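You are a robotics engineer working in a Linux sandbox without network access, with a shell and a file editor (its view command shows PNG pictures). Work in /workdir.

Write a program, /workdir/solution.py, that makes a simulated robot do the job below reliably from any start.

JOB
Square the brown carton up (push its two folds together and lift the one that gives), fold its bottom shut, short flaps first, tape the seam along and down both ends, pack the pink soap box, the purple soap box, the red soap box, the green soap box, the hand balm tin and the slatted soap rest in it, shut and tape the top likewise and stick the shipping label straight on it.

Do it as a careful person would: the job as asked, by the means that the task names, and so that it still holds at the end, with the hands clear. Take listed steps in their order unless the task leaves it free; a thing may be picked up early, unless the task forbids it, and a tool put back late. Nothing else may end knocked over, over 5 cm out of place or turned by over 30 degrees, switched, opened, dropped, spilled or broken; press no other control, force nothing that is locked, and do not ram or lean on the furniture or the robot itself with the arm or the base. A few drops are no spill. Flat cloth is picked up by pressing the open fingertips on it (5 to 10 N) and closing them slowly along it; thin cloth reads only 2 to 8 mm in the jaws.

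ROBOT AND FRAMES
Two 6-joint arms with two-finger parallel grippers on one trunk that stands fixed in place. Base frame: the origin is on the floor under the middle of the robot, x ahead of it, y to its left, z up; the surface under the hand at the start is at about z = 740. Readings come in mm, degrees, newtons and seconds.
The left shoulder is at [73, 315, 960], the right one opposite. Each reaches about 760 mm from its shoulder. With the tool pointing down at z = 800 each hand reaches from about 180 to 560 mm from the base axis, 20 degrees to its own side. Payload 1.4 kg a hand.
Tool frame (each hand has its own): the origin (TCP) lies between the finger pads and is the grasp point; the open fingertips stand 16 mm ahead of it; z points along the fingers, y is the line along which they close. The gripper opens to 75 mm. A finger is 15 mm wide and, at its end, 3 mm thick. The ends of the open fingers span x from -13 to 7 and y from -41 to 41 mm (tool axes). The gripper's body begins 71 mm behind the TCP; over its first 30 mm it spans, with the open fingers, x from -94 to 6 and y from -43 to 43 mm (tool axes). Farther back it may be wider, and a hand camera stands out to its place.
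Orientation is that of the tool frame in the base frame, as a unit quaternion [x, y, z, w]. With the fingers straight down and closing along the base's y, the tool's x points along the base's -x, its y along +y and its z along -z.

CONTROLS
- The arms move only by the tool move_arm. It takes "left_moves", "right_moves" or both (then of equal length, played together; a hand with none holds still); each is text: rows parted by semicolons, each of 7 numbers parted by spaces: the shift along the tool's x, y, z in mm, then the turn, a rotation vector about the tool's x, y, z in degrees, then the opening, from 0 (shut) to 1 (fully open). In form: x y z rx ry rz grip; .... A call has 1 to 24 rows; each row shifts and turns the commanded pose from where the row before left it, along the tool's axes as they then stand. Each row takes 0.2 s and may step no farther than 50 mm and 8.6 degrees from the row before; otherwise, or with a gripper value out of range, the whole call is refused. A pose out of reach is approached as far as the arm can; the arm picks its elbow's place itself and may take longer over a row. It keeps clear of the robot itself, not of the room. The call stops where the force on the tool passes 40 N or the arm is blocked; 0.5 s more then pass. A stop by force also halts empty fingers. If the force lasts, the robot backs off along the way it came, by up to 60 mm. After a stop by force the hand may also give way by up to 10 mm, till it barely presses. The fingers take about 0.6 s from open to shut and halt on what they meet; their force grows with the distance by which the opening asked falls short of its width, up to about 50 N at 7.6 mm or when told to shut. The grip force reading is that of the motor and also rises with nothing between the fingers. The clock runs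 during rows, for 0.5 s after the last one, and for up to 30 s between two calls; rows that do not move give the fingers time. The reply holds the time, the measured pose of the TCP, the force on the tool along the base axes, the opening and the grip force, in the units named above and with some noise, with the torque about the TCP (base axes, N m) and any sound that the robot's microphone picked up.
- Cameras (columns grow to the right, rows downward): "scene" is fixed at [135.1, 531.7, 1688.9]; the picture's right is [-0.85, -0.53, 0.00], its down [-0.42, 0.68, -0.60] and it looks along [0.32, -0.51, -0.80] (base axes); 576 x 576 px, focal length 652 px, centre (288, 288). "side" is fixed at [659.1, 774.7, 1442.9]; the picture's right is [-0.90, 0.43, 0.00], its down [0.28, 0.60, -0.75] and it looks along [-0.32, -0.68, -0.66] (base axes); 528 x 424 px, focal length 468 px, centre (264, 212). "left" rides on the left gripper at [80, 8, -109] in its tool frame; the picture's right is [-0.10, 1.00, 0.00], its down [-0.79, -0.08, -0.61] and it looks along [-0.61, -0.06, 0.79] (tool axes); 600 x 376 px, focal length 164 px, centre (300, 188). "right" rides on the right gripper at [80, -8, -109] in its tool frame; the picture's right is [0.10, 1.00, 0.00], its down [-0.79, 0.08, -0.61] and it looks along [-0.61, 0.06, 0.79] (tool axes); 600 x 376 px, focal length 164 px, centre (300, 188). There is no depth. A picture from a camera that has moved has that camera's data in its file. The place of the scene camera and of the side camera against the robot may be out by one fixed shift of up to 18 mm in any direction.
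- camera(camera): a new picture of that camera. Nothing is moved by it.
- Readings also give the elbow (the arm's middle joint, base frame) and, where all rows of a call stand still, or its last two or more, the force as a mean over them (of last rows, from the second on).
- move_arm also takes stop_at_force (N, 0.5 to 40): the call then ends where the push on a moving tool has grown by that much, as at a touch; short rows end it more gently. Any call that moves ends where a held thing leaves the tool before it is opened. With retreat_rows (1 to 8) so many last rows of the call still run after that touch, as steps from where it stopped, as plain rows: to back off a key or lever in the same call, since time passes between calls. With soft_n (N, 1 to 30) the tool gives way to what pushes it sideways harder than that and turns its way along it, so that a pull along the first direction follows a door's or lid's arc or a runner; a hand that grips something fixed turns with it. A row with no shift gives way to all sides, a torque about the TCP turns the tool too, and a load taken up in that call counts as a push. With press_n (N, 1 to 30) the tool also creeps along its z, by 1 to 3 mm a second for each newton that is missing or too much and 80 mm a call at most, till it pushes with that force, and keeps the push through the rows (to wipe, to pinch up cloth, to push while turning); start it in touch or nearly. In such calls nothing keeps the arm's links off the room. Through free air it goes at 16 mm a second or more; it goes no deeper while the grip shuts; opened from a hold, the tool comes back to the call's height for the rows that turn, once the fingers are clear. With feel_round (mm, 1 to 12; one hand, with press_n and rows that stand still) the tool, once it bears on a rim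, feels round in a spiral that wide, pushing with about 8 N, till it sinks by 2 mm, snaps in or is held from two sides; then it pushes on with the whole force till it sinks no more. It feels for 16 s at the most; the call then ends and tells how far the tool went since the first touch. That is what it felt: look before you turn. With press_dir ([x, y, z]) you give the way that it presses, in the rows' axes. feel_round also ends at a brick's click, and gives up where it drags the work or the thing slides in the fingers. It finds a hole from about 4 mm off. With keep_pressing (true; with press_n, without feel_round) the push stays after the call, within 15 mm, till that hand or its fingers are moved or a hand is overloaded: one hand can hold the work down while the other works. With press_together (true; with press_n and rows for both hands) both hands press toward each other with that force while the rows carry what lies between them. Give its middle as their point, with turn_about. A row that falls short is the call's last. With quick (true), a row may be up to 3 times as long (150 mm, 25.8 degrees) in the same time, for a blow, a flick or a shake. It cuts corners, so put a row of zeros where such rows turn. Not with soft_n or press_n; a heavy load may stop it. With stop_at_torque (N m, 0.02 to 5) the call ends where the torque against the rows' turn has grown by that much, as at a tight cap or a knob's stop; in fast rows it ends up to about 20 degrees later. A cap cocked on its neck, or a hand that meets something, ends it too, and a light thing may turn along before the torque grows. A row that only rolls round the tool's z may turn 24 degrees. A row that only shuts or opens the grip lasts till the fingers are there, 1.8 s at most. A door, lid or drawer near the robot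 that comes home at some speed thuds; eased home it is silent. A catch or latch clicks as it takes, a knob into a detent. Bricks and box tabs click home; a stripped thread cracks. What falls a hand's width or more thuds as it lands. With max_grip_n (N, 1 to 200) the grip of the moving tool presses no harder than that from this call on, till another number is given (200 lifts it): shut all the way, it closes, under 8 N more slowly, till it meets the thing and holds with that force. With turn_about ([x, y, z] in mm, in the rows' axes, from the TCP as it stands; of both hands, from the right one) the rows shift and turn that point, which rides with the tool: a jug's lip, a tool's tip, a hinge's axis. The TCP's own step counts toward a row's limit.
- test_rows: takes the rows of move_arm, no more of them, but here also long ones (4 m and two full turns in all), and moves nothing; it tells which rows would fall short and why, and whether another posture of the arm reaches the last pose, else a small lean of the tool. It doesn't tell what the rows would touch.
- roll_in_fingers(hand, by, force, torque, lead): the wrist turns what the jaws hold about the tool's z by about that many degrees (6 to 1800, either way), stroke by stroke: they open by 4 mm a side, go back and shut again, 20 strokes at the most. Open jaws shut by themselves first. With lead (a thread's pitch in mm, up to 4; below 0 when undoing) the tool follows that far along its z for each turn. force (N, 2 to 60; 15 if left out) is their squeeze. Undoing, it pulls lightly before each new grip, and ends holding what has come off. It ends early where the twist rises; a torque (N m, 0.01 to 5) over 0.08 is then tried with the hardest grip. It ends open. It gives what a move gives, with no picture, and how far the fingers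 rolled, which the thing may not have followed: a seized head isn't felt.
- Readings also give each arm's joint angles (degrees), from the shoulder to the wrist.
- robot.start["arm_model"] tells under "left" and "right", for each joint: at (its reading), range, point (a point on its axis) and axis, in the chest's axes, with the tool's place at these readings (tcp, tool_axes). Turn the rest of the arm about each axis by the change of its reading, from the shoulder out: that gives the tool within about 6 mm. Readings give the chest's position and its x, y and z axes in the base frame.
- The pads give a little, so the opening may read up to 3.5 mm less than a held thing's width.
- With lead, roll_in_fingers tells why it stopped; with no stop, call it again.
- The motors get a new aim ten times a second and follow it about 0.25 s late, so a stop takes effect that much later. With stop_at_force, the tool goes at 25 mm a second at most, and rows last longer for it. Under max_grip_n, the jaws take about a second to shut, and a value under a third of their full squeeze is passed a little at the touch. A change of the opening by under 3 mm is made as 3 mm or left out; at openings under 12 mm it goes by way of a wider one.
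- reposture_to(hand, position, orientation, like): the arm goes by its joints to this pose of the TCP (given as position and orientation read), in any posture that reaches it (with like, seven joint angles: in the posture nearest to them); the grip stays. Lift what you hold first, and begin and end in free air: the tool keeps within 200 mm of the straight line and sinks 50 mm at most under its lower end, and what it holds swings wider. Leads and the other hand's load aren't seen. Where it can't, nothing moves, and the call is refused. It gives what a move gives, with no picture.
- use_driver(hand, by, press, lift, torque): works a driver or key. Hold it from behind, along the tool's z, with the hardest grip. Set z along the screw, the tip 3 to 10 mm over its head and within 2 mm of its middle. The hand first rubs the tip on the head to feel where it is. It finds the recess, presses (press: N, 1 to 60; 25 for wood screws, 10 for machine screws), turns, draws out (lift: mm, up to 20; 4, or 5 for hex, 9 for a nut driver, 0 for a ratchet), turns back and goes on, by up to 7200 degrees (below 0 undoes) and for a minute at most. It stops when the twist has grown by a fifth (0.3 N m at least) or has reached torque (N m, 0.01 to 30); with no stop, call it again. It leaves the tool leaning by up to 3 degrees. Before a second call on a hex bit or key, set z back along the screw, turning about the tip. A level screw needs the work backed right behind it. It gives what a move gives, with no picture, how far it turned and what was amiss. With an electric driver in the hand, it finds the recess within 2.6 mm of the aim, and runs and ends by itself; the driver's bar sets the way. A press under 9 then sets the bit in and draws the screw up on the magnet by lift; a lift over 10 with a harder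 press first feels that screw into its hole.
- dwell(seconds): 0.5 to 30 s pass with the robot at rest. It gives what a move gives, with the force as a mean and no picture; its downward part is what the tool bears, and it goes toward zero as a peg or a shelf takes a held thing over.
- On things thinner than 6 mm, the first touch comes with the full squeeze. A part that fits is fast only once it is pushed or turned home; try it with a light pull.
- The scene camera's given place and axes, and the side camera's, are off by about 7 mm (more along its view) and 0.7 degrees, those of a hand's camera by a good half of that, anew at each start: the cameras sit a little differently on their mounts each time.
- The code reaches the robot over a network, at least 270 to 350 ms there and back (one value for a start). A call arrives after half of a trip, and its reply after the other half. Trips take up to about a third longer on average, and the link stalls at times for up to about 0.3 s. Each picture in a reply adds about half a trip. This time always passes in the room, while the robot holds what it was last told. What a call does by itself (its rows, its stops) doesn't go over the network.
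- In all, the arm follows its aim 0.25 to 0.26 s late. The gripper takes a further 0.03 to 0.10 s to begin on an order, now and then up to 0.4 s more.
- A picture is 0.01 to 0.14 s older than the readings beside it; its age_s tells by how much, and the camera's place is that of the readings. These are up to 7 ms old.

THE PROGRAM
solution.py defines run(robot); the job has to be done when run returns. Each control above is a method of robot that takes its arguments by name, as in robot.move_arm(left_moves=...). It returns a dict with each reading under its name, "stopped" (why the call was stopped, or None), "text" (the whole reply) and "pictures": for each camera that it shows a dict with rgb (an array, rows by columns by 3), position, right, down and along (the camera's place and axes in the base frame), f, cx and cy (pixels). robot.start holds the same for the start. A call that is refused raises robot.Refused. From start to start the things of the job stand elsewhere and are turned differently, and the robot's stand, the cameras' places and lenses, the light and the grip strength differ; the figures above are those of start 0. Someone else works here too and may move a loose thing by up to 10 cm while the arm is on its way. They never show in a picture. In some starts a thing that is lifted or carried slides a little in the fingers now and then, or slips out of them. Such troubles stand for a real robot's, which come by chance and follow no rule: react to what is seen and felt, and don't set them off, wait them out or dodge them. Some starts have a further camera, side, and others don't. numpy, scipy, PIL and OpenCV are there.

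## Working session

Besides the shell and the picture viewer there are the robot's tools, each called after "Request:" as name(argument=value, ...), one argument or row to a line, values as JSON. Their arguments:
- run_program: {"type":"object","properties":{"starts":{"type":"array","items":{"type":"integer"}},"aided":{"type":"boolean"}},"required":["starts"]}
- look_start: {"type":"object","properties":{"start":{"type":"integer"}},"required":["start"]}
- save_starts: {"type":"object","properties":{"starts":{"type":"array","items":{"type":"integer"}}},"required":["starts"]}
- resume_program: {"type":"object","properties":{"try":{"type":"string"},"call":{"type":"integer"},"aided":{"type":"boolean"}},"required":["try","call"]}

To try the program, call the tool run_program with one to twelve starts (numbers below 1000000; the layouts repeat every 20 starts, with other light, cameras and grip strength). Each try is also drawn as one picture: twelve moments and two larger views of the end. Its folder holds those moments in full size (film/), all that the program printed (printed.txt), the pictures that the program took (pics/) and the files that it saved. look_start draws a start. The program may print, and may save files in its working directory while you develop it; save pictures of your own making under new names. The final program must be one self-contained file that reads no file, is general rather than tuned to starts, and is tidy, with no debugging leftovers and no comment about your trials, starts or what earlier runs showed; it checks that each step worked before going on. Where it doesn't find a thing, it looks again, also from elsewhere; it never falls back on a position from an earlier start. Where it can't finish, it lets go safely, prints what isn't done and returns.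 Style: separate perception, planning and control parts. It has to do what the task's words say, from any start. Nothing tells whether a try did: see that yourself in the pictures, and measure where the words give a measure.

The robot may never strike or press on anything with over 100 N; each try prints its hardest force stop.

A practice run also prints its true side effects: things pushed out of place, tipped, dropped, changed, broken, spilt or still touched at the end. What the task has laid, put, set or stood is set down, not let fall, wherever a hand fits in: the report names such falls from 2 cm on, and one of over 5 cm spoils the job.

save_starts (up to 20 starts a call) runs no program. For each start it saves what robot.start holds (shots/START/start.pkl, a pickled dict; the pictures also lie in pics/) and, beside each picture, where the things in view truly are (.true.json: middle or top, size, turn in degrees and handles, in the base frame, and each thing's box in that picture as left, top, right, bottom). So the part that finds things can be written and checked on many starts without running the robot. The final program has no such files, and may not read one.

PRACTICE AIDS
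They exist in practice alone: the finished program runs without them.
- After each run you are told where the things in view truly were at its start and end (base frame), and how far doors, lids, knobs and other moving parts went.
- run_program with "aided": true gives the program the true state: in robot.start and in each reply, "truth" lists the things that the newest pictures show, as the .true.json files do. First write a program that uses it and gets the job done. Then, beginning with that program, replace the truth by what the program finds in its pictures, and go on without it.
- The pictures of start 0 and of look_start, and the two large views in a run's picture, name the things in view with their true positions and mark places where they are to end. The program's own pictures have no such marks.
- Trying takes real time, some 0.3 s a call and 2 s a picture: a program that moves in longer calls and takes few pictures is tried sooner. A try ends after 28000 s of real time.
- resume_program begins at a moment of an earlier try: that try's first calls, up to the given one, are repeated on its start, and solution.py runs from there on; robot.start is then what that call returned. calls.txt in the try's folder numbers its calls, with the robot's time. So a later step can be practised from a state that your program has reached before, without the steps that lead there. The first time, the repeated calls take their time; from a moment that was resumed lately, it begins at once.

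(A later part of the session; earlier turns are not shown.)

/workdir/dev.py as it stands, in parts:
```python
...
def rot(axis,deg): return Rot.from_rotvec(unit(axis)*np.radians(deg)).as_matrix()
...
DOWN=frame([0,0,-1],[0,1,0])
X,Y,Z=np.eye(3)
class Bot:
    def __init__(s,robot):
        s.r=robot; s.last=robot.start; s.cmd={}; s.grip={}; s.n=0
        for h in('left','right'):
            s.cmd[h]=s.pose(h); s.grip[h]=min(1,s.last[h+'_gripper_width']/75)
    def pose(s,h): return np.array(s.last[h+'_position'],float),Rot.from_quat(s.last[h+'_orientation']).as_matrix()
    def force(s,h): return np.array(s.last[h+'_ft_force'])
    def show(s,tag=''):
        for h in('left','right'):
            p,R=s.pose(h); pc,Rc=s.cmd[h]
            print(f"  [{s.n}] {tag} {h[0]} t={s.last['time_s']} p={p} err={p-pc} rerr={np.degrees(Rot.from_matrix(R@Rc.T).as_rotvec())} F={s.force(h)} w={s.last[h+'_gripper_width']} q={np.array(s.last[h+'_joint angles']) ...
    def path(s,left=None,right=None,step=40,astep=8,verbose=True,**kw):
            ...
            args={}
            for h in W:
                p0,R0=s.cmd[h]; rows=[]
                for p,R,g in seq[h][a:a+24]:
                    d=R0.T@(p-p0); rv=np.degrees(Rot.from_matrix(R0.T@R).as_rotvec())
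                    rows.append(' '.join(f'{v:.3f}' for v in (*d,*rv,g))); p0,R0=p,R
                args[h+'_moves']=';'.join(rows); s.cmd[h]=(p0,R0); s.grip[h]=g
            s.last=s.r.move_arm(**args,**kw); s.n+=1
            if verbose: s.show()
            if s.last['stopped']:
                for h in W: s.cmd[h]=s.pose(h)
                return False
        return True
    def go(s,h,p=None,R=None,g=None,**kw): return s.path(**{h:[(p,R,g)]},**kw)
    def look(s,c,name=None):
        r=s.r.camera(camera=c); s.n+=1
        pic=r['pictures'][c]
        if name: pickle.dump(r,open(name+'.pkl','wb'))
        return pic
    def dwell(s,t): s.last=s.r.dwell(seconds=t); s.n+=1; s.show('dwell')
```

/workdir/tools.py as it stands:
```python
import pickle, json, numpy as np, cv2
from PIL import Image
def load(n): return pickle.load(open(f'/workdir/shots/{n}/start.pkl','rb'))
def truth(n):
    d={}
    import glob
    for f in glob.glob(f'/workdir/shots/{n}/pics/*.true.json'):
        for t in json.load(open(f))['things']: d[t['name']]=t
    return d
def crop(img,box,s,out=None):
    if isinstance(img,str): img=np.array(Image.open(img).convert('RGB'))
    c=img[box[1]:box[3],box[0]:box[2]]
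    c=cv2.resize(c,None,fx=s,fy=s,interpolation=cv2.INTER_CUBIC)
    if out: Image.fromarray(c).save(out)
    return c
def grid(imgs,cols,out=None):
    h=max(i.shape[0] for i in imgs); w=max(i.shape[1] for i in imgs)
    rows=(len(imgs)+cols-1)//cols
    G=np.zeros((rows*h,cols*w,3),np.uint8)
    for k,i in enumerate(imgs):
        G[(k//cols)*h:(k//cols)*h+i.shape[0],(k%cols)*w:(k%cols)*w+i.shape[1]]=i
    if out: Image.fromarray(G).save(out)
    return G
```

Request:
run_program(
  starts=[3],
  aided=true,
)

```text
start 3: the program ran to its end; ended at 22 s after 18 calls; force stops 0; side effects: none; picture: runs/003_start3/film.png
truly, at the start (base frame, mm): pink soap box middle [342.0, 325.0, 766.0], turned -79.0 degrees; brown carton inside top [344.0, 58.0, 823.0], turned -88.0 degrees; purple soap box middle [355.0, 236.0, 766.0], turned -81.0 degrees; red soap box middle [454.0, 340.0, 766.0], turned -83.0 degrees; green soap box middle [467.0, 251.0, 766.0], turned -85.0 degrees; hand balm tin middle [553.0, 356.0, 763.0], turned -82.0 degrees; slatted soap rest middle [581.0, 267.0, 760.0], turned 8.0 degrees; shipping label middle [521.0, -464.0, 826.0], turned -95.0 degrees; brown carton back bottom flap middle [302.0, -103.0, 751.0], turned to 0.0 degrees (shut 90.0, open 0.0); brown carton back wall middle [394.0, -100.0, 751.0], turned to 178.0 degrees (shut 90.0, open 0.0); brown carton front bottom flap middle [297.0, 57.0, 742.0], turned to 0.0 degrees (shut 90.0, open 0.0); brown carton left bottom flap middle [300.0, 87.0, 748.0], turned to 0.0 degrees (shut 90.0, open 0.0); brown carton right wall middle [395.0, -130.0, 745.0], turned to 2.0 degrees (shut 90.0, open 0.0); order board middle [460.0, 296.0, 745.0], turned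 -82.0 degrees; brown carton left wall middle [388.0, 90.0, 748.0], turned to 2.0 degrees (shut 90.0, open 0.0); brown carton back top flap middle [485.0, -97.0, 751.0], turned to 0.0 degrees (shut 90.0, open 0.0)
truly, at the end (base frame, mm): pink soap box middle [342.0, 325.0, 766.0], turned -79.0 degrees; brown carton inside top [344.0, 58.0, 823.0], turned -88.0 degrees; purple soap box middle [355.0, 236.0, 766.0], turned -81.0 degrees; red soap box middle [454.0, 340.0, 766.0], turned -83.0 degrees; green soap box middle [467.0, 251.0, 766.0], turned -85.0 degrees; hand balm tin middle [553.0, 356.0, 763.0], turned -82.0 degrees; slatted soap rest middle [581.0, 267.0, 760.0], turned 8.0 degrees; shipping label middle [521.0, -464.0, 826.0], turned -95.0 degrees; brown carton right bottom flap middle [307.0, -133.0, 745.0], turned to -0.0 degrees (shut 90.0, open 0.0); brown carton right wall middle [395.0, -130.0, 745.0], turned to 2.0 degrees (shut 90.0, open 0.0); brown carton back bottom flap middle [302.0, -103.0, 751.0], turned to 0.0 degrees (shut 90.0, open 0.0); brown carton back wall middle [394.0, -100.0, 751.0], turned to 178.0 degrees (shut 90.0, open 0.0); order board middle [460.0, 296.0, 745.0], turned -82.0 degrees; brown carton left bottom flap middle [300.0, 87.0, 748.0], turned to 0.0 degrees (shut 90.0, open 0.0); red tape gun middle [497.0, -324.0, 780.0], turned -5.0 degrees; brown carton left wall middle [388.0, 90.0, 748.0], turned to 2.0 degrees (shut 90.0, open 0.0)
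truly, parts that move: brown carton back bottom flap turns from 90 (shut) to 0 (open) degrees: 0 at the start, 0 to 0 on the way, 0 at the end; brown carton back wall turns from 90 (shut) to 0 (open) degrees: 178 at the start, 178 to 178 on the way, 178 at the end; brown carton front bottom flap turns from 90 (shut) to 0 (open) degrees: 0 at the start, 0 to 0 on the way, 0 at the end; brown carton left bottom flap turns from 90 (shut) to 0 (open) degrees: 0 at the start, 0 to 0 on the way, 0 at the end; brown carton right wall turns from 90 (shut) to 0 (open) degrees: 2 at the start, 2 to 2 on the way, 2 at the end; brown carton left wall turns from 90 (shut) to 0 (open) degrees: 2 at the start, 2 to 2 on the way, 2 at the end; brown carton back top flap turns from 90 (shut) to 0 (open) degrees: 0 at the start, 0 to 0 on the way, 0 at the end; brown carton right bottom flap turns from 90 (shut) to 0 (open) degrees: -0 at the start, -0 to -0 on the way, -0 at the end
[-5.3  9.3 99.1 71.5 90.2 -5.5] 
  [4]  l t=5.8 p=[303.6 254.3 967.4] err=[0. 0. 0.] rerr=[0. 0. 0.] F=[-0.5  0.2  0.1] w=75.0 q=[  9.3   4.1 103.2  72.6  90.4   9.2] 
  [4]  r t=5.8 p=[ 328.9 -329.7  959.7] err=[-1.1  0.3 -0.3] rerr=[-0.2 -0.   0.1] F=[ 0.3  0.3 -0.2] w=75.0 q=[-5.3  9.3 99.1 71.5 90.2 -5.5] 
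real 4.101917028427124
real 4.785581588745117
  [6]  l t=7.7 p=[303.6 254.3 967.4] err=[0. 0. 0.] rerr=[0. 0. 0.] F=[ 0.3 -0.2 -0.4] w=75.0 q=[  9.3   4.1 103.2  72.6  90.4   9.2] 
  [6]  r t=7.7 p=[ 416.8 -328.1  908.2] err=[-13.2   1.9   8.2] rerr=[-0.1 -6.7  0.2] F=[-2.8 -0.3 -1.7] w=75.0 q=[-3.6 44.2 63.5 85.6 91.  -3.7] 
  [8]  l t=9.3 p=[303.6 254.3 967.4] err=[0. 0. 0.] rerr=[0. 0. 0.] F=[ 0.5  0.1 -0.8] w=75.0 q=[  9.3   4.1 103.2  72.6  90.4   9.2] 
  [8]  r t=9.3 p=[ 419.2 -328.4  905.2] err=[-140.8    1.6   25.2] rerr=[ 0.  -6.7  0.2] F=[ 3.6  0.5 -0.6] w=75.0 q=[-3.6 45.  62.8 85.5 90.9 -3.7] 
  [10]  l t=12.9 p=[303.5 254.3 967.4] err=[-0.1  0.   0. ] rerr=[0. 0. 0.] F=[ 0.4  1.1 -0.4] w=75.0 q=[  9.3   4.1 103.2  72.6  90.4   9.2] 
  [10]  r t=12.9 p=[ 327.7 -199.   923.7] err=[-152.3    1.    23.7] rerr=[ 0.3 -4.4  0.2] F=[1.1 1.2 0.5] w=75.0 q=[ 12.2  -0.4 118.   58.   90.6  92. ] 
  [11]  l t=14.4 p=[303.6 254.3 967.4] err=[0. 0. 0.] rerr=[0. 0. 0.] F=[ 0.5 -0.3 -0.1] w=75.0 q=[  9.3   4.1 103.2  72.6  90.4   9.2] 
  [11]  r t=14.4 p=[ 356.4 -248.5  828. ] err=[-143.6    1.5   28. ] rerr=[ 0.1 -4.9  0.1] F=[-1.1  0.6  0.8] w=75.0 q=[  1.5  13.3 126.7  35.2  90.   81.5] 
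  [13]  l t=16.4 p=[303.6 254.3 967.4] err=[0. 0. 0.] rerr=[0. 0. 0.] F=[-0.4 -0.8 -0.5] w=75.0 q=[  9.3   4.1 103.2  72.6  90.4   9.2] 
  [13]  r t=16.4 p=[ 415.6 -248.3  830.8] err=[-144.4    1.7   30.8] rerr=[ 0.1 -4.9 -0.1] F=[-1.6  0.2  0.1] w=75.0 q=[  2.1  26.4 106.8  41.7  90.1  62.2] 
  [15]  l t=18.7 p=[303.5 254.3 967.4] err=[-0.1  0.   0. ] rerr=[0. 0. 0.] F=[-0.1  0.2  0.2] w=75.0 q=[  9.3   4.1 103.2  72.6  90.4   9.2] 
  [15]  r t=18.7 p=[ 343.9 -250.2  974.7] err=[-156.1   -0.2   24.7] rerr=[ 0.2 -4.6 -0.2] F=[ 0.3  0.1 -1.2] w=75.0 q=[ 5.   6.9 98.  70.5 90.2 35.2] 
  [16]  l t=20.8 p=[303.5 254.3 967.4] err=[-0.1  0.   0. ] rerr=[0. 0. 0.] F=[ 0.8 -0.1 -0.9] w=75.0 q=[  9.3   4.1 103.2  72.6  90.4   9.2] 
  [16]  r t=20.8 p=[ 324.8 -249.4  973.9] err=[-155.2    0.6   23.9] rerr=[-0.  -4.3 -0.3] F=[ 1.9 -0.4  0.4] w=75.0 q=[ 14.8 -26.5 132.   36.1  99.4  11.8] 
taken dict_keys(['stopped', 'text', 'taken', 'truth', 'pictures'])
real 16.785427808761597
```

```bash
cd /workdir; ls -R runs/003_start3 | head -60; head -c 3500 runs/003_start3/printed.txt; head -c 1500 runs/003_start3/calls.txt
```

```text
runs/003_start3:
a1.pkl
a2.pkl
a3.pkl
a4.pkl
a5.pkl
a7.pkl
calls.txt
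film
film.png
pics
printed.txt
solution.py

runs/003_start3/film:
00_0s.png
01_0s.png
02_6s.png
03_6s.png
04_13s.png
05_13s.png
06_19s.png
07_19s.png
08_22s.png
09_22s.png
10_22s.png
11_22s.png

runs/003_start3/pics:
000_left.json
000_left.png
000_right.json
000_right.png
000_scene.json
000_scene.png
000_side.json
000_side.png
006_right.json
006_right.png
008_right.json
008_right.png
010_right.json
010_right.png
014_right.json
014_right.png
016_right.json
016_right.png
020_right.json
020_right.png
021_scene.json
021_scene.png
/workdir/runs/003_start3 ['.link', 'solution.py', 'printed.txt', 'pics']
  [1]  l t=2.5 p=[303.6 254.3 967.4] err=[0. 0. 0.] rerr=[0. 0. 0.] F=[-0.2  1.5  0.1] w=75.0 q=[  9.3   4.1 103.2  72.6  90.4   9.2] 
  [1]  r t=2.5 p=[ 329.2 -330.1  959.8] err=[-0.8 -0.1 -0.2] rerr=[-0.2 -0.1  0.1] F=[ 1.7 -0.6  1.1] w=75.0 q=[-5.4  9.3 99.1 71.5 90.2 -5.5] 
time_s: 2.5
left_position: [303.6, 254.3, 967.4]
left_orientation: [0.001, 1.0, 0.003, 0.002]
left_ft_force: [-0.2, 1.5, 0.1]
left_torque: [0.02, -0.02, -0.01]
left_gripper_width: 75.0
left_gripper_force: 0.0
left_joint angles: [9.3, 4.1, 0.0, 103.2, 72.6, 90.4, 9.2]
left_elbow: [97.8, 294.2, 1223.2]
right_position: [329.2, -330.1, 959.8]
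right_orientation: [-0.001, 1.0, -0.002, 0.001]
right_ft_force: [1.7, -0.6, 1.1]
right_torque: [0.05, 0.04, 0.02]
right_gripper_width: 75.0
right_gripper_force: 0.1
right_joint angles: [-5.4, 9.3, 0.0, 99.1, 71.5, 90.2, -5.5]
right_elbow: [122.0, -305.9, 1221.0]
right joints allow a turn about the tool's z of: [130.0, -120.0]
chest position: [0.0, -0.0, 960.0]
chest axes: [[1.0, 0.0, 0.0], [0.0, 1.0, 0.0], [0.0, 0.0, 1.0]] dict_keys(['stopped', 'text', 'time_s', 'left_position', 'left_orientation', 'left_ft_force', 'left_torque', 'left_gripper_width', 'left_gripper_force', 'left_joint angles', 'left_elbow', 'right_position', 'right_orientation', 'right_ft_force', 'right_torque', 'right_gripper_width', 'right_gripper_force', 'right_joint angles', 'right_elbow', "right joints allow a turn about the tool's z of", 'chest position', 'chest axes', 'truth', 'pictures']) dict_keys([])
  [2]  l t=3.7 p=[303.6 254.3 967.4] err=[0. 0. 0.] rerr=[0. 0. 0.] F=[ 0.2  0.  -0.6] w=75.0 q=[  9.3   4.1 103.2  72.6  90.4   9.2] 
  [2]  r t=3.7 p=[ 328.9 -329.7  959.7] err=[-1.1  0.3 -0.3] rerr=[-0.2 -0.   0.1] F=[ 0.3 -0.2 -0.6] w=75.0 q=[-5.3  9.3 99.1 71.5 90.2 -5.5] 
  [3]  l t=4.7 p=[303.6 254.3 967.4] err=[0. 0. 0.] rerr=[0. 0. 0.] F=[ 0.3 -0.2 -0.3] w=75.0 q=[  9.3   4.1 103.2  72.6  90.4   9.2] 
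  [3]  r t=4.7 p=[ 328.9 -329.7  959.7] err=[-1.1  0.3 -0.3] rerr=[-0.2 -0.   0.1] F=[0.4 0.  0.9] w=75.0 q=[-5.3  9.3 99.1 71.5 90.2 -5.5] 
  [4]  l t=5.8 p=[303.6 254.3 967.4] err=[0. 0. 0.] rerr=[0. 0. 0.] F=[-0.5  0.2  0.1] w=75.0 q=[  9.3   4.1 103.2  72.6  90.4   9.2] 
  [4]  r t=5.8 p=[ 328.9 -329.7  959.7] err=[-1.1  0.3 -0.3] rerr=[-0.2 -0.   0.1] F=[ 0.3  0.3 -0.2] w=75.0 q=[-5.3  9.3 99.1 71.5 90.2 -5.5] 
real 4.101917028427124
real 4.785581588745117
  [6]  l t=7.7 p=[303.6 254.3 967.4] err=[0. 0. 0.] rerr=[0. 0. 0.] F=[ 0.3 -0.2 -0.4] w=75.0 q=[  9.3   4.1 103.2  72.6  90.4   9.2] 
  [6]  r t=7.7 p=[ 416.8 -328.1  908.2] err=[-13.2   1.9   8.2] rerr=[-0.1 -6.7  0.2] F=[-2.8 -0.3 -1.7] w=75.0 q=[-3.6 44.2 63.5 85.6 91.  -3.7] 
  [8]  l t=9.3 p=[303.6 254.3 967.4] err=[0. 0. 0.] rerr=[0. 0. 0.] F=[ 0.5  0.1 -0.8] w=75.0 q=[  9.3   4.1 103.2  72.6  90.4   9.2] 
  [8]  r t=9.3 p=[ 419.2 -328.4  905.2] err=[-140.8    1.6   25.2] rerr=[ 0.  -6.7  0.2] F=[ 3.6  0.5 -0.6] w=75.0 q=[-3.6 45.  62.8 85.5 90.9 -3.7] 
  [10]  l t=12.9 p=[303.5 254.3 967.4] err=[-0.1  0.   0. ] rerr=[0. 0. 0.] F=[ 0.4  1.1 -0.4] w=75.0 q=[  9.3   4.1 103.2  72.6  90.4   9.2] 
  [10]  r t=12.9 p=[ 327.7 -199.   923.7] err=[-152.3    1.    23.7] rerr=[ 0.3 -4.4  0.2] F=[1.1 1.2 0.5] w=75.0 q=[ 12.2  -0.4 118.   58.   90.6  92. ] 
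  [11]  l t=14.4 p=[303.6 254.3 967.4] err=[0. 0. 0.] rerr=[0. 0. 0.] F=[ 0.5 -0.3 -0.1] w=75.0 q=[  9.3   4.1 103.2  72.6  90.4   9.2] 
  [11]  r t=14.4 p=[ 356.4 -248.5  1 2.5 s move_arm
2 3.7 s move_arm
3 4.7 s move_arm
4 5.8 s move_arm
5 6.1 s camera
6 7.7 s move_arm
7 8.1 s camera
8 9.3 s move_arm
9 9.6 s camera
10 12.9 s move_arm
11 14.4 s move_arm
12 14.8 s camera
13 16.4 s move_arm
14 16.7 s camera
15 18.7 s move_arm
16 20.8 s move_arm
17 21.1 s camera
18 21.6 s camera
```

View /workdir/runs/003_start3/film.png

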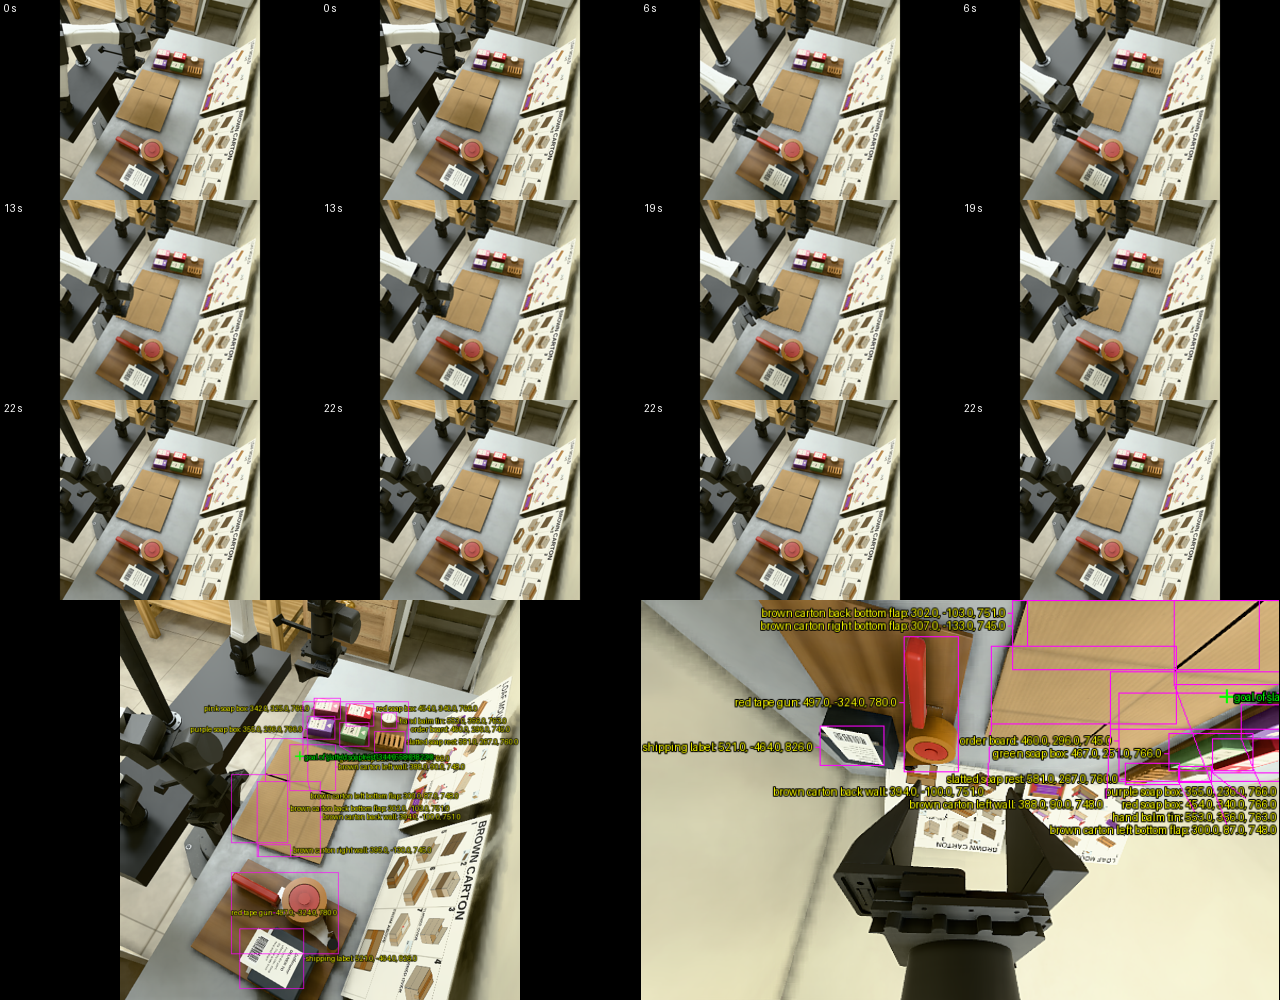

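```bash
cd /workdir; python3 -c "
from tools import *
ims=[]
for a in ['a1','a2','a4','a5']:
    r=pickle.load(open(f'runs/003_start3/{a}.pkl','rb')); p=r['pictures']['right']
    print(r['taken'] if a=='a1' else '', [t for t in r['truth'] if 'gun' in t['name']])
    ims.append(crop(p['rgb'],(100,0,500,250),2.4))
print(r['text'])
grid(ims,2,'tmp/a.png')
"
```

```text
 [{'name': 'red tape gun', 'centre': [497.0, -324.0, 780.0], 'size': [307.0, 125.0, 58.0], 'yaw': -5.0, 'tilt': 0, 'foot_top_z': [751.0, 809.0], 'handles': [[403.0, -332.0, 780.0]]}]
 [{'name': 'red tape gun', 'centre': [497.0, -324.0, 780.0], 'size': [307.0, 125.0, 58.0], 'yaw': -5.0, 'tilt': 0, 'foot_top_z': [751.0, 809.0], 'handles': [[403.0, -332.0, 780.0]]}]
 [{'name': 'red tape gun', 'centre': [497.0, -324.0, 780.0], 'size': [307.0, 125.0, 58.0], 'yaw': -5.0, 'tilt': 0, 'foot_top_z': [751.0, 809.0], 'handles': [[403.0, -332.0, 780.0]]}]
 [{'name': 'red tape gun', 'centre': [497.0, -324.0, 780.0], 'size': [307.0, 125.0, 58.0], 'yaw': -5.0, 'tilt': 0, 'foot_top_z': [751.0, 809.0], 'handles': [[403.0, -332.0, 780.0]]}]
taken
```

View /workdir/tmp/a.png

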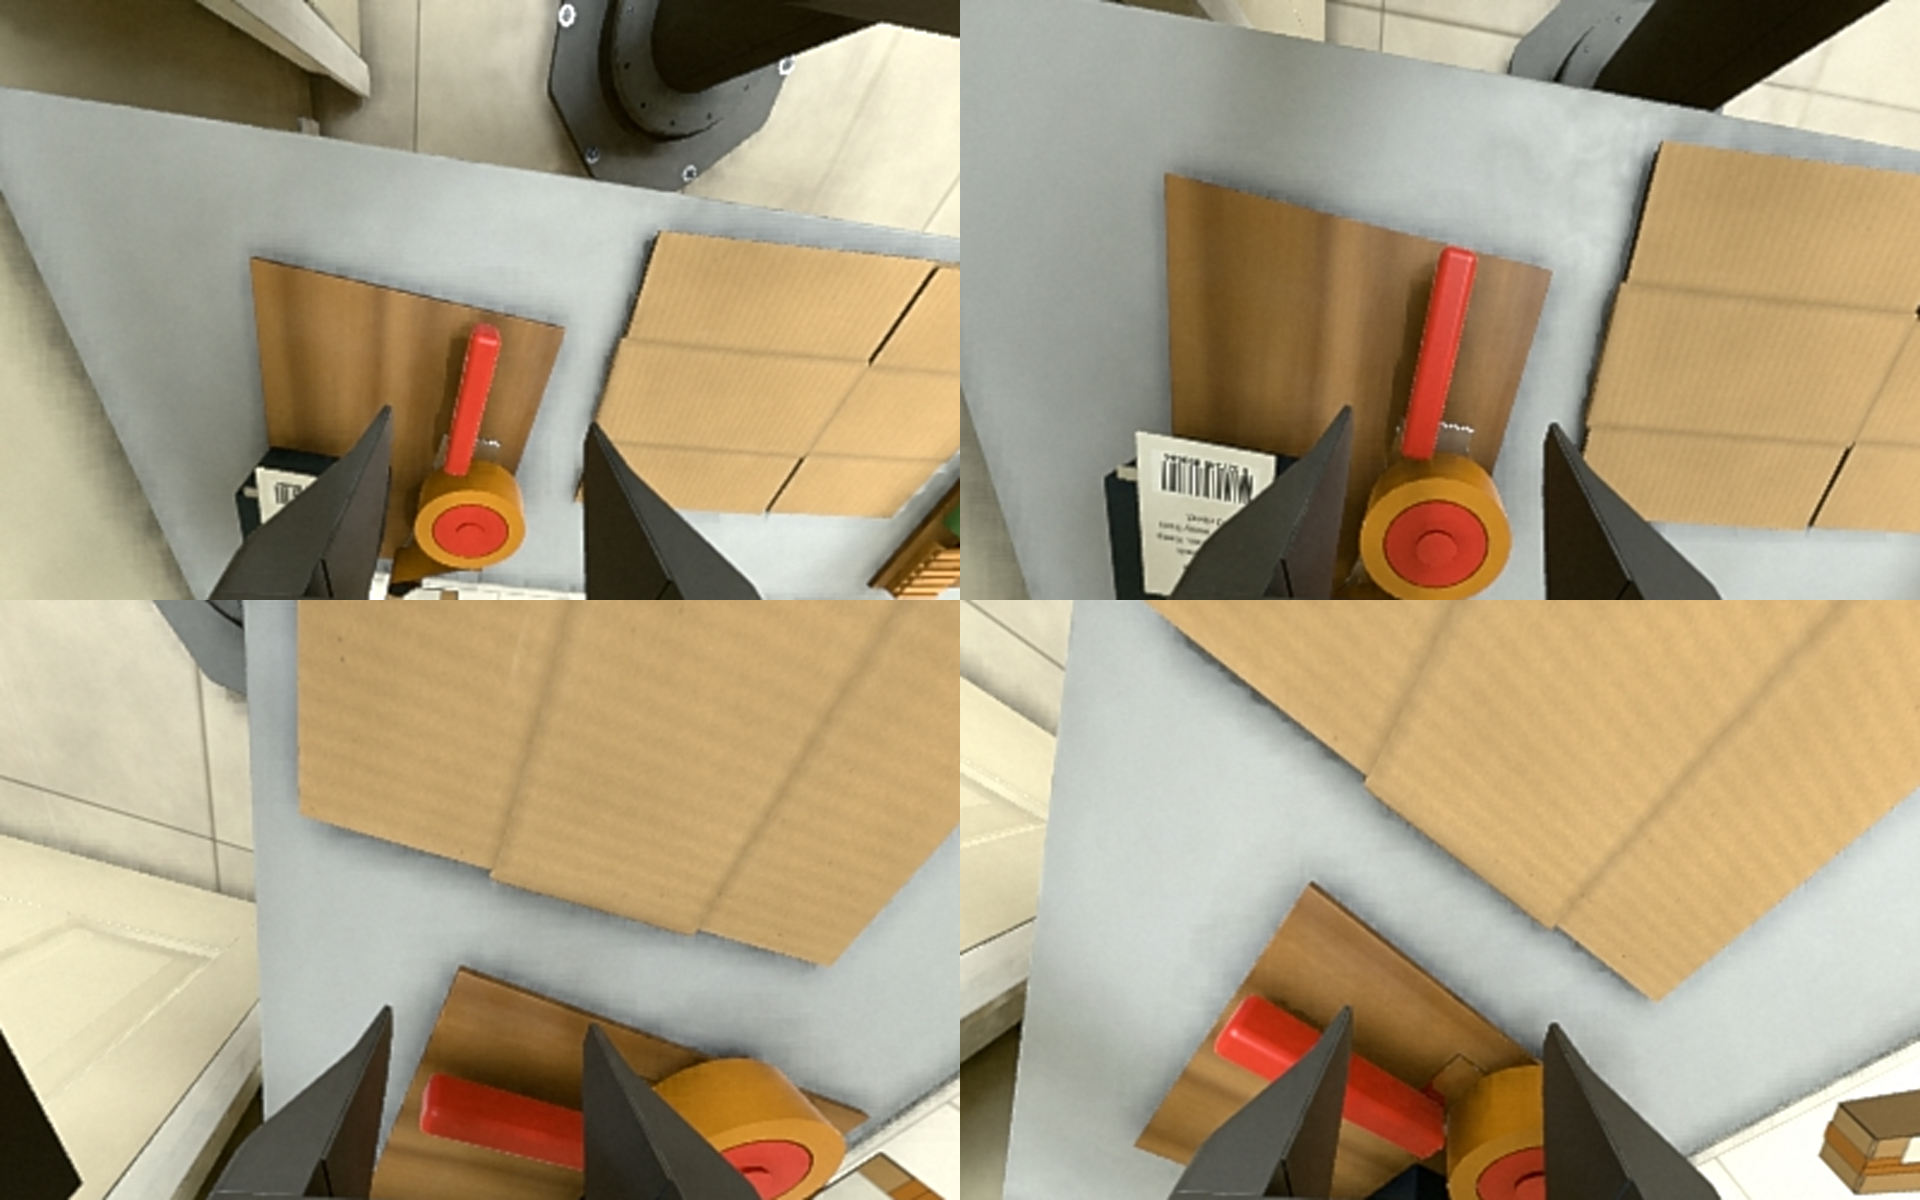

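```bash
cd /workdir; python3 - <<'EOF'
import re
s=open('dev.py').read()
k=open('kin.py').read()
s=s.replace("class Bot:",k+"\nLOG=None\ndef log(*a):\n    global LOG\n    if LOG is None: LOG=open('log.txt','w')\n    print(*a,file=LOG,flush=True)\nclass Bot:")
s=s.replace("""        for h in('left','right'):
            p,R=s.pose(h); pc""","""        for h in hs:
            p,R=s.pose(h); pc""").replace("def show(s,tag=''):","def show(s,tag='',hs=('left','right')):").replace('print(f"  [{s.n}]','log(f"[{s.n}]').replace("if verbose: s.show()","""if verbose: s.show('',list(W))
            extra=[l for l in s.last['text'].split('\\n') if not l.startswith(('time_s','left_','right_','chest','left joints','right joints'))]
            if extra: log('   TEXT',extra)""")
s=s.replace("if name: pickle.dump(r,open(name+'.pkl','wb'))","""s.truth={t['name']:t for t in r.get('truth',[])}
        if name: pickle.dump(dict(r,state={k:v for k,v in s.last.items() if k not in('pictures','truth')}),open(name+'.pkl','wb'))""")
s+='''
    def carton(s,tag=''):
        T={t['name']:t for t in s.last.get('truth',[])}
        log('   carton',tag,{k[13:] or 'pose':(round(v['now']) if 'now' in v else (v.get('centre'),v.get('yaw'),v.get('tilt'))) for k,v in T.items() if 'carton' in k and 'inside' not in k})
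'''
open('dev.py','w').write(s)
EOF
cat > exp.py <<'EOF'
def run(robot):
    b=Bot(robot)
    R=rot(Z,-5)@DOWN
    b.go('right',[403,-332,900],R)
    b.look('right','a0')
    b.go('right',[403,-332,778],R)
    b.go('right',g=0)
    b.look('right','a1')
    b.go('right',[403,-332,900],R)
    b.dwell(1)
    b.look('right','a2')
    log(b.truth.get('red tape gun'))
    b.go('right',[330,-200,880],rot(Z,90)@DOWN)
    b.look('scene','a3'); log(b.truth.get('red tape gun'))
    # head near (340,45,880)
    b.go('left',[400,150,960],DOWN)
    b.go('left',[400,50,940],DOWN)
    b.look('left','a4')
    b.go('left',[400,130,960],rot(Z,-80)@DOWN)
    b.go('left',[330,90,945],rot(Z,-80)@DOWN)
    b.look('left','a5')
    b.go('left',[330,150,890],rot(X,-25)@rot(Z,-80)@DOWN)
    b.look('left','a6')
    b.go('left',[330,150,900],rot(X,-25)@DOWN)
    b.look('left','a7')
    b.go('left',[420,130,880],DOWN)
    b.look('left','a8')
    b.look('scene','a9')
EOF
cat dev.py exp.py > solution.py
```

```text
(no output)
```

Request:
run_program(
  starts=[3],
  aided=true,
)

```text
start 3: the program ran to its end; ended at 32 s after 23 calls; force stops 0; side effects: pk gun is still touched; picture: runs/004_start3/film.png
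truly, at the start (base frame, mm): pink soap box middle [342.0, 325.0, 766.0], turned -79.0 degrees; brown carton inside top [344.0, 58.0, 823.0], turned -88.0 degrees; purple soap box middle [355.0, 236.0, 766.0], turned -81.0 degrees; red soap box middle [454.0, 340.0, 766.0], turned -83.0 degrees; green soap box middle [467.0, 251.0, 766.0], turned -85.0 degrees; hand balm tin middle [553.0, 356.0, 763.0], turned -82.0 degrees; slatted soap rest middle [581.0, 267.0, 760.0], turned 8.0 degrees; shipping label middle [521.0, -464.0, 826.0], turned -95.0 degrees; brown carton back bottom flap middle [302.0, -103.0, 751.0], turned to 0.0 degrees (shut 90.0, open 0.0); brown carton back wall middle [394.0, -100.0, 751.0], turned to 178.0 degrees (shut 90.0, open 0.0); brown carton front bottom flap middle [297.0, 57.0, 742.0], turned to 0.0 degrees (shut 90.0, open 0.0); brown carton left bottom flap middle [300.0, 87.0, 748.0], turned to 0.0 degrees (shut 90.0, open 0.0); brown carton right wall middle [395.0, -130.0, 745.0], turned to 2.0 degrees (shut 90.0, open 0.0); order board middle [460.0, 296.0, 745.0], turned -82.0 degrees; brown carton left wall middle [388.0, 90.0, 748.0], turned to 2.0 degrees (shut 90.0, open 0.0); brown carton back top flap middle [485.0, -97.0, 751.0], turned to 0.0 degrees (shut 90.0, open 0.0)
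truly, at the end (base frame, mm): pink soap box middle [342.0, 325.0, 766.0], turned -79.0 degrees; brown carton inside top [344.0, 58.0, 823.0], turned -88.0 degrees; purple soap box middle [355.0, 236.0, 766.0], turned -81.0 degrees; red soap box middle [454.0, 340.0, 766.0], turned -83.0 degrees; green soap box middle [467.0, 251.0, 766.0], turned -85.0 degrees; hand balm tin middle [553.0, 356.0, 763.0], turned -82.0 degrees; slatted soap rest middle [581.0, 267.0, 760.0], turned 8.0 degrees; shipping label middle [521.0, -464.0, 826.0], turned -95.0 degrees; red tape gun middle [311.0, -117.0, 879.0], turned 91.0 degrees; brown carton left wall middle [388.0, 90.0, 748.0], turned to 2.0 degrees (shut 90.0, open 0.0); brown carton left top flap middle [475.0, 93.0, 748.0], turned to 0.0 degrees (shut 90.0, open 0.0); brown carton front top flap middle [480.0, 63.0, 742.0], turned to 0.0 degrees (shut 90.0, open 0.0); brown carton right wall middle [395.0, -130.0, 745.0], turned to 2.0 degrees (shut 90.0, open 0.0); brown carton back bottom flap middle [302.0, -103.0, 751.0], turned to 0.0 degrees (shut 90.0, open 0.0); brown carton back wall middle [394.0, -100.0, 751.0], turned to 178.0 degrees (shut 90.0, open 0.0); brown carton left bottom flap middle [300.0, 87.0, 748.0], turned to 0.0 degrees (shut 90.0, open 0.0)
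truly, parts that move: brown carton back bottom flap turns from 90 (shut) to 0 (open) degrees: 0 at the start, 0 to 0 on the way, 0 at the end; brown carton back wall turns from 90 (shut) to 0 (open) degrees: 178 at the start, 178 to 178 on the way, 178 at the end; brown carton front bottom flap turns from 90 (shut) to 0 (open) degrees: 0 at the start, 0 to 0 on the way, 0 at the end; brown carton left bottom flap turns from 90 (shut) to 0 (open) degrees: 0 at the start, 0 to 0 on the way, 0 at the end; brown carton right wall turns from 90 (shut) to 0 (open) degrees: 2 at the start, 2 to 2 on the way, 2 at the end; brown carton left wall turns from 90 (shut) to 0 (open) degrees: 2 at the start, 2 to 2 on the way, 2 at the end; brown carton back top flap turns from 90 (shut) to 0 (open) degrees: 0 at the start, 0 to 0 on the way, 0 at the end; brown carton right top flap turns from 90 (shut) to 0 (open) degrees: -0 at the start, -0 to -0 on the way, -0 at the end
```

```bash
cd /workdir; cat runs/004_start3/log.txt | cut -c1-220; cat >> tools.py <<'EOF'
def pk(run,name):
    import glob
    d=glob.glob(f'/workdir/runs/{int(run):03d}_*')[0]
    return pickle.load(open(f'{d}/{name}.pkl','rb'))
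def pic(run,name): return next(iter(pk(run,name)['pictures'].values()))
def sheet(run,names,cols=3,s=1,out='/workdir/tmp/a.png',box=None):
    ims=[]
    for n in names:
        im=pic(run,n)['rgb']
        if box: im=im[box[1]:box[3],box[0]:box[2]]
        im=cv2.resize(im,None,fx=s,fy=s,interpolation=cv2.INTER_CUBIC).copy()
        cv2.putText(im,str(n),(5,18),0,0.6,(255,255,0),2); ims.append(im)
    grid(ims,cols,out)
EOF
python3 -c "
from tools import *
sheet(4,['a1','a2','a4','a5','a6','a7','a8'],3,1.05)"
```

```text
[1]  r t=2.5 p=[ 401.7 -332.4  900.2] err=[-1.3 -0.4  0.2] rerr=[-0.2 -0.2  0.1] F=[-3.3  0.3 -0.1] w=75.0 q=[-5.3 27.  89.2 63.5 90.2 -0.3] 
[3]  r t=4.8 p=[ 402.3 -333.6  778. ] err=[-0.7 -1.6  0. ] rerr=[-0.2 -0.2 -0. ] F=[-0.4  0.   0.8] w=75.0 q=[ -5.5  38.2 101.7  39.8  90.2  -0.5] 
[4]  r t=6.2 p=[ 403.1 -333.4  777.5] err=[ 0.1 -1.4 -0.5] rerr=[-0.1 -0.2 -0.2] F=[ 3.  -1.3  2.2] w=21.8 q=[ -5.5  38.5 101.4  39.9  90.1  -0.3] 
[6]  r t=8.4 p=[ 397.4 -331.1  896.2] err=[-5.6  0.9 -3.8] rerr=[ 0.1  1.4 -0.2] F=[-1.3  1.1 -5.9] w=21.8 q=[-5.2 27.9 89.2 64.3 90.1 -0.1] 
[7] dwell l t=10.2 p=[303.6 254.3 967.4] err=[0. 0. 0.] rerr=[0. 0. 0.] F=[0.3 0.4 0.5] w=75.0 q=[  9.3   4.1 103.2  72.6  90.4   9.2] 
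[7] dwell r t=10.2 p=[ 397.6 -331.1  896.2] err=[-5.4  0.9 -3.8] rerr=[ 0.1  1.4 -0.2] F=[-0.3  0.4 -4.6] w=21.8 q=[-5.2 27.9 89.2 64.3 90.1 -0.1] 
{'name': 'red tape gun', 'centre': [492.0, -320.0, 894.0], 'size': [307.0, 125.0, 58.0], 'yaw': -4.0, 'tilt': 2, 'foot_top_z': [859.0, 929.0], 'handles': [[397.0, -331.0, 898.0]]}
[9]  r t=14.0 p=[ 328.1 -203.1  878.8] err=[-1.9 -3.1 -1.2] rerr=[-1.4  0.1 -0.3] F=[ 1.3  0.7 -4.1] w=21.8 q=[ 28.4  12.  115.2  53.5  91.2 -61.3] 
{'name': 'red tape gun', 'centre': [311.0, -117.0, 879.0], 'size': [307.0, 125.0, 58.0], 'yaw': 91.0, 'tilt': 2, 'foot_top_z': [844.0, 914.0], 'handles': [[330.0, -210.0, 880.0]]}
[11]  l t=16.1 p=[401.9 151.3 960. ] err=[1.9 1.3 0. ] rerr=[ 0.  -0.1 -0.2] F=[-3.9  2.3 -1.8] w=75.0 q=[21.1 32.3 67.5 80.1 90.  20.9] 
[12]  l t=17.7 p=[400.3  48.1 938.7] err=[ 0.3 -1.9 -1.3] rerr=[-0.2  0.  -0.2] F=[-3.8  2.8 -1.4] w=75.0 q=[33.2 45.7 50.1 84.  89.8 33. ] 
[14]  l t=21.1 p=[399.7 129.5 959. ] err=[-0.3 -0.5 -1. ] rerr=[0.2 0.6 0.1] F=[-0.8  0.3 -0.6] w=75.0 q=[ 31.5  31.6  69.   80.   89.9 -48.3] 
[15]  l t=22.5 p=[328.5  90.7 944.6] err=[-1.5  0.7 -0.4] rerr=[ 0.2  0.6 -0. ] F=[ 2.5 -1.6  0.8] w=75.0 q=[ 42.4  23.4  84.4  72.7  89.8 -37.7] 
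[17]  l t=24.7 p=[327.9 149.8 889.6] err=[-2.1 -0.2 -0.4] rerr=[ 0.1 -0.3  0.4] F=[ 1.8 -0.4  1. ] w=75.0 q=[ 23.5   6.6 118.3  44.4  67.5 -54.1] 
[19]  l t=28.1 p=[330.  150.5 899.8] err=[ 0.   0.5 -0.2] rerr=[-0.1 -0.2 -0.3] F=[ 0.6 -0.2  0.8] w=75.0 q=[ 14.2  13.3 112.   48.1  65.8  15.3] 
[21]  l t=30.3 p=[420.7 129.8 879.6] err=[ 0.7 -0.2 -0.4] rerr=[-0.3 -0.2 -0.1] F=[-3.8  1.4 -0.2] w=75.0 q=[22.7 39.8 73.7 66.2 89.7 22.6] 
```

View /workdir/tmp/a.png

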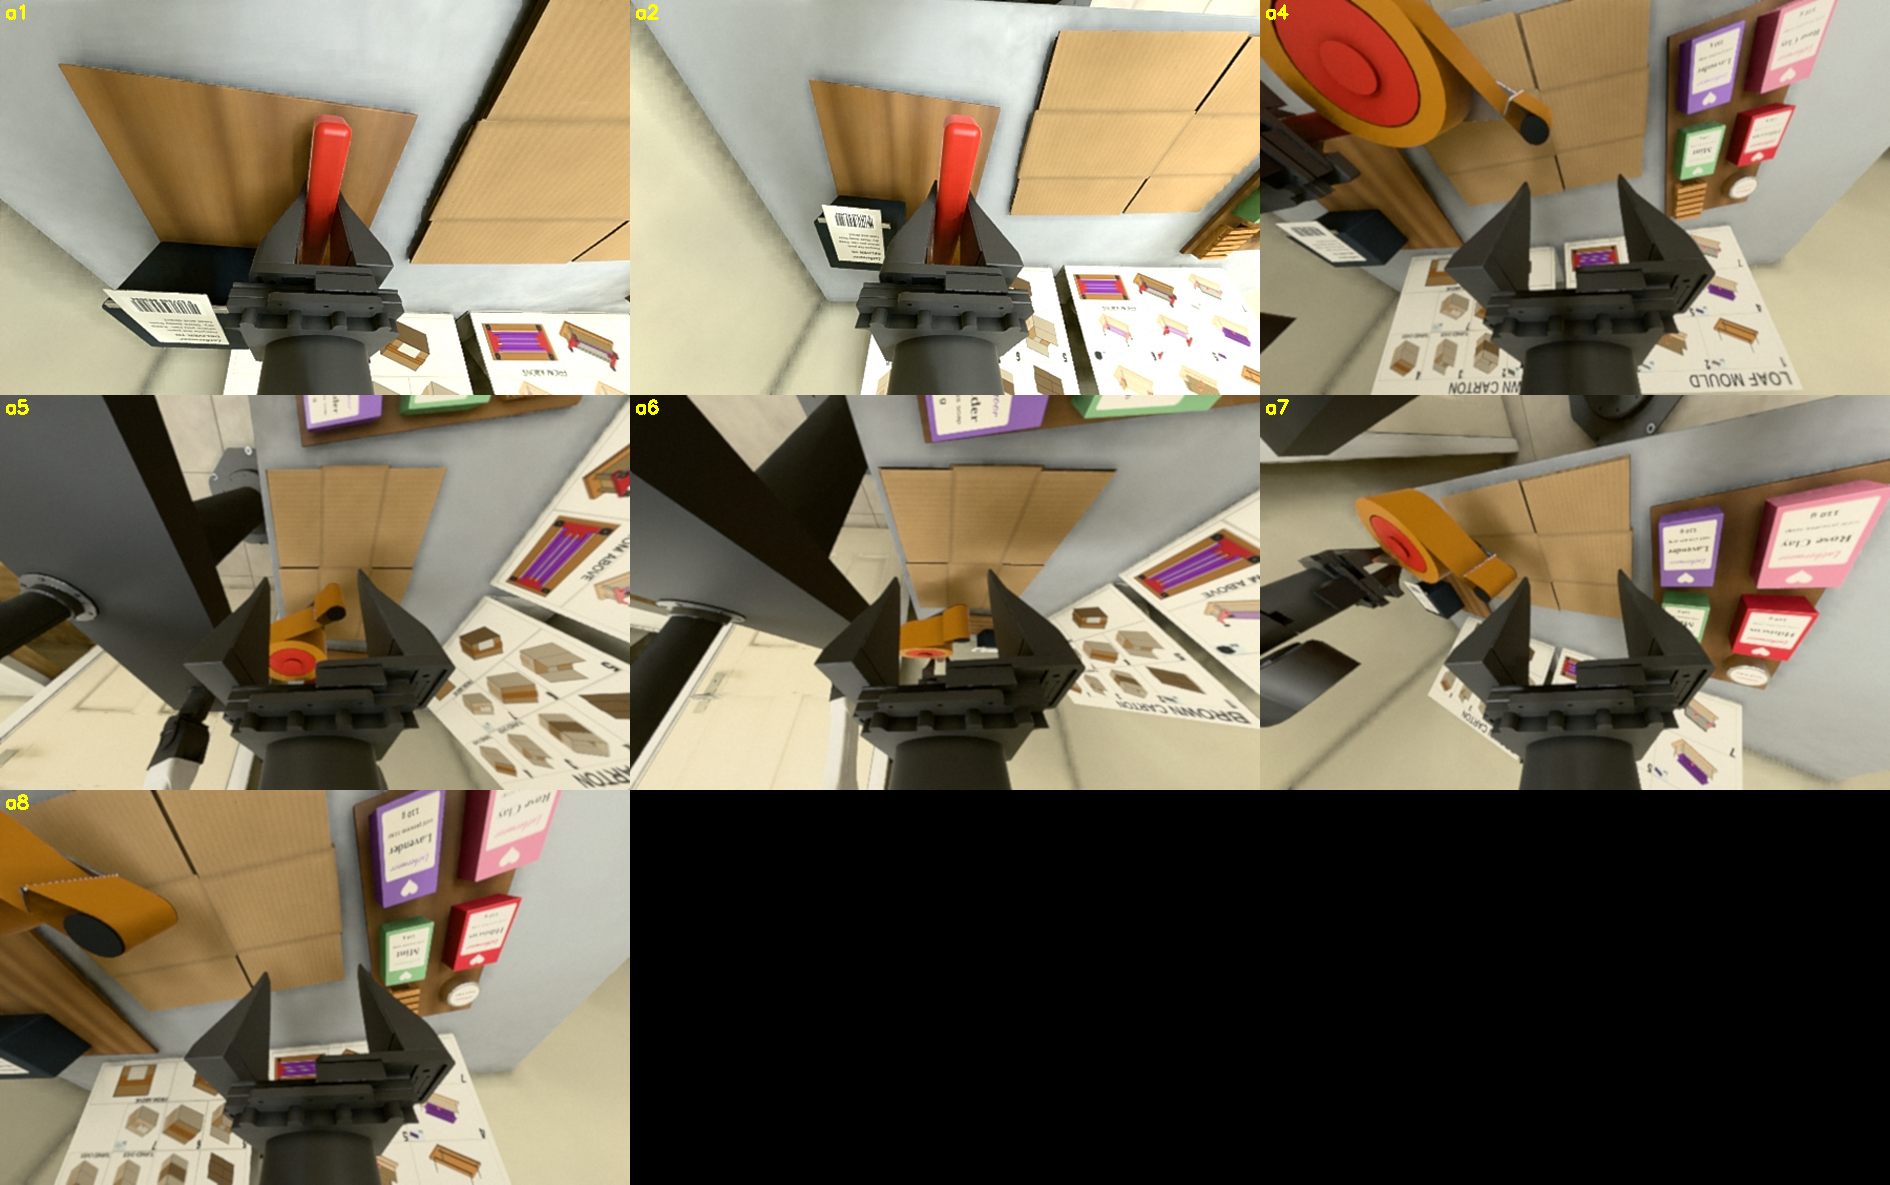

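```bash
cd /workdir; python3 -c "
from tools import *
a=crop(pic(4,'a4')['rgb'],(120,20,320,170),5)
b=crop(pic(4,'a8')['rgb'],(0,20,200,170),5)
c=crop(pic(4,'a7')['rgb'],(80,80,280,230),5)
d=crop(pic(4,'a9')['rgb'],(100,200,300,350),5)
grid([a,b,c,d],2,'tmp/a.png')"
```

```text
(no output)
```

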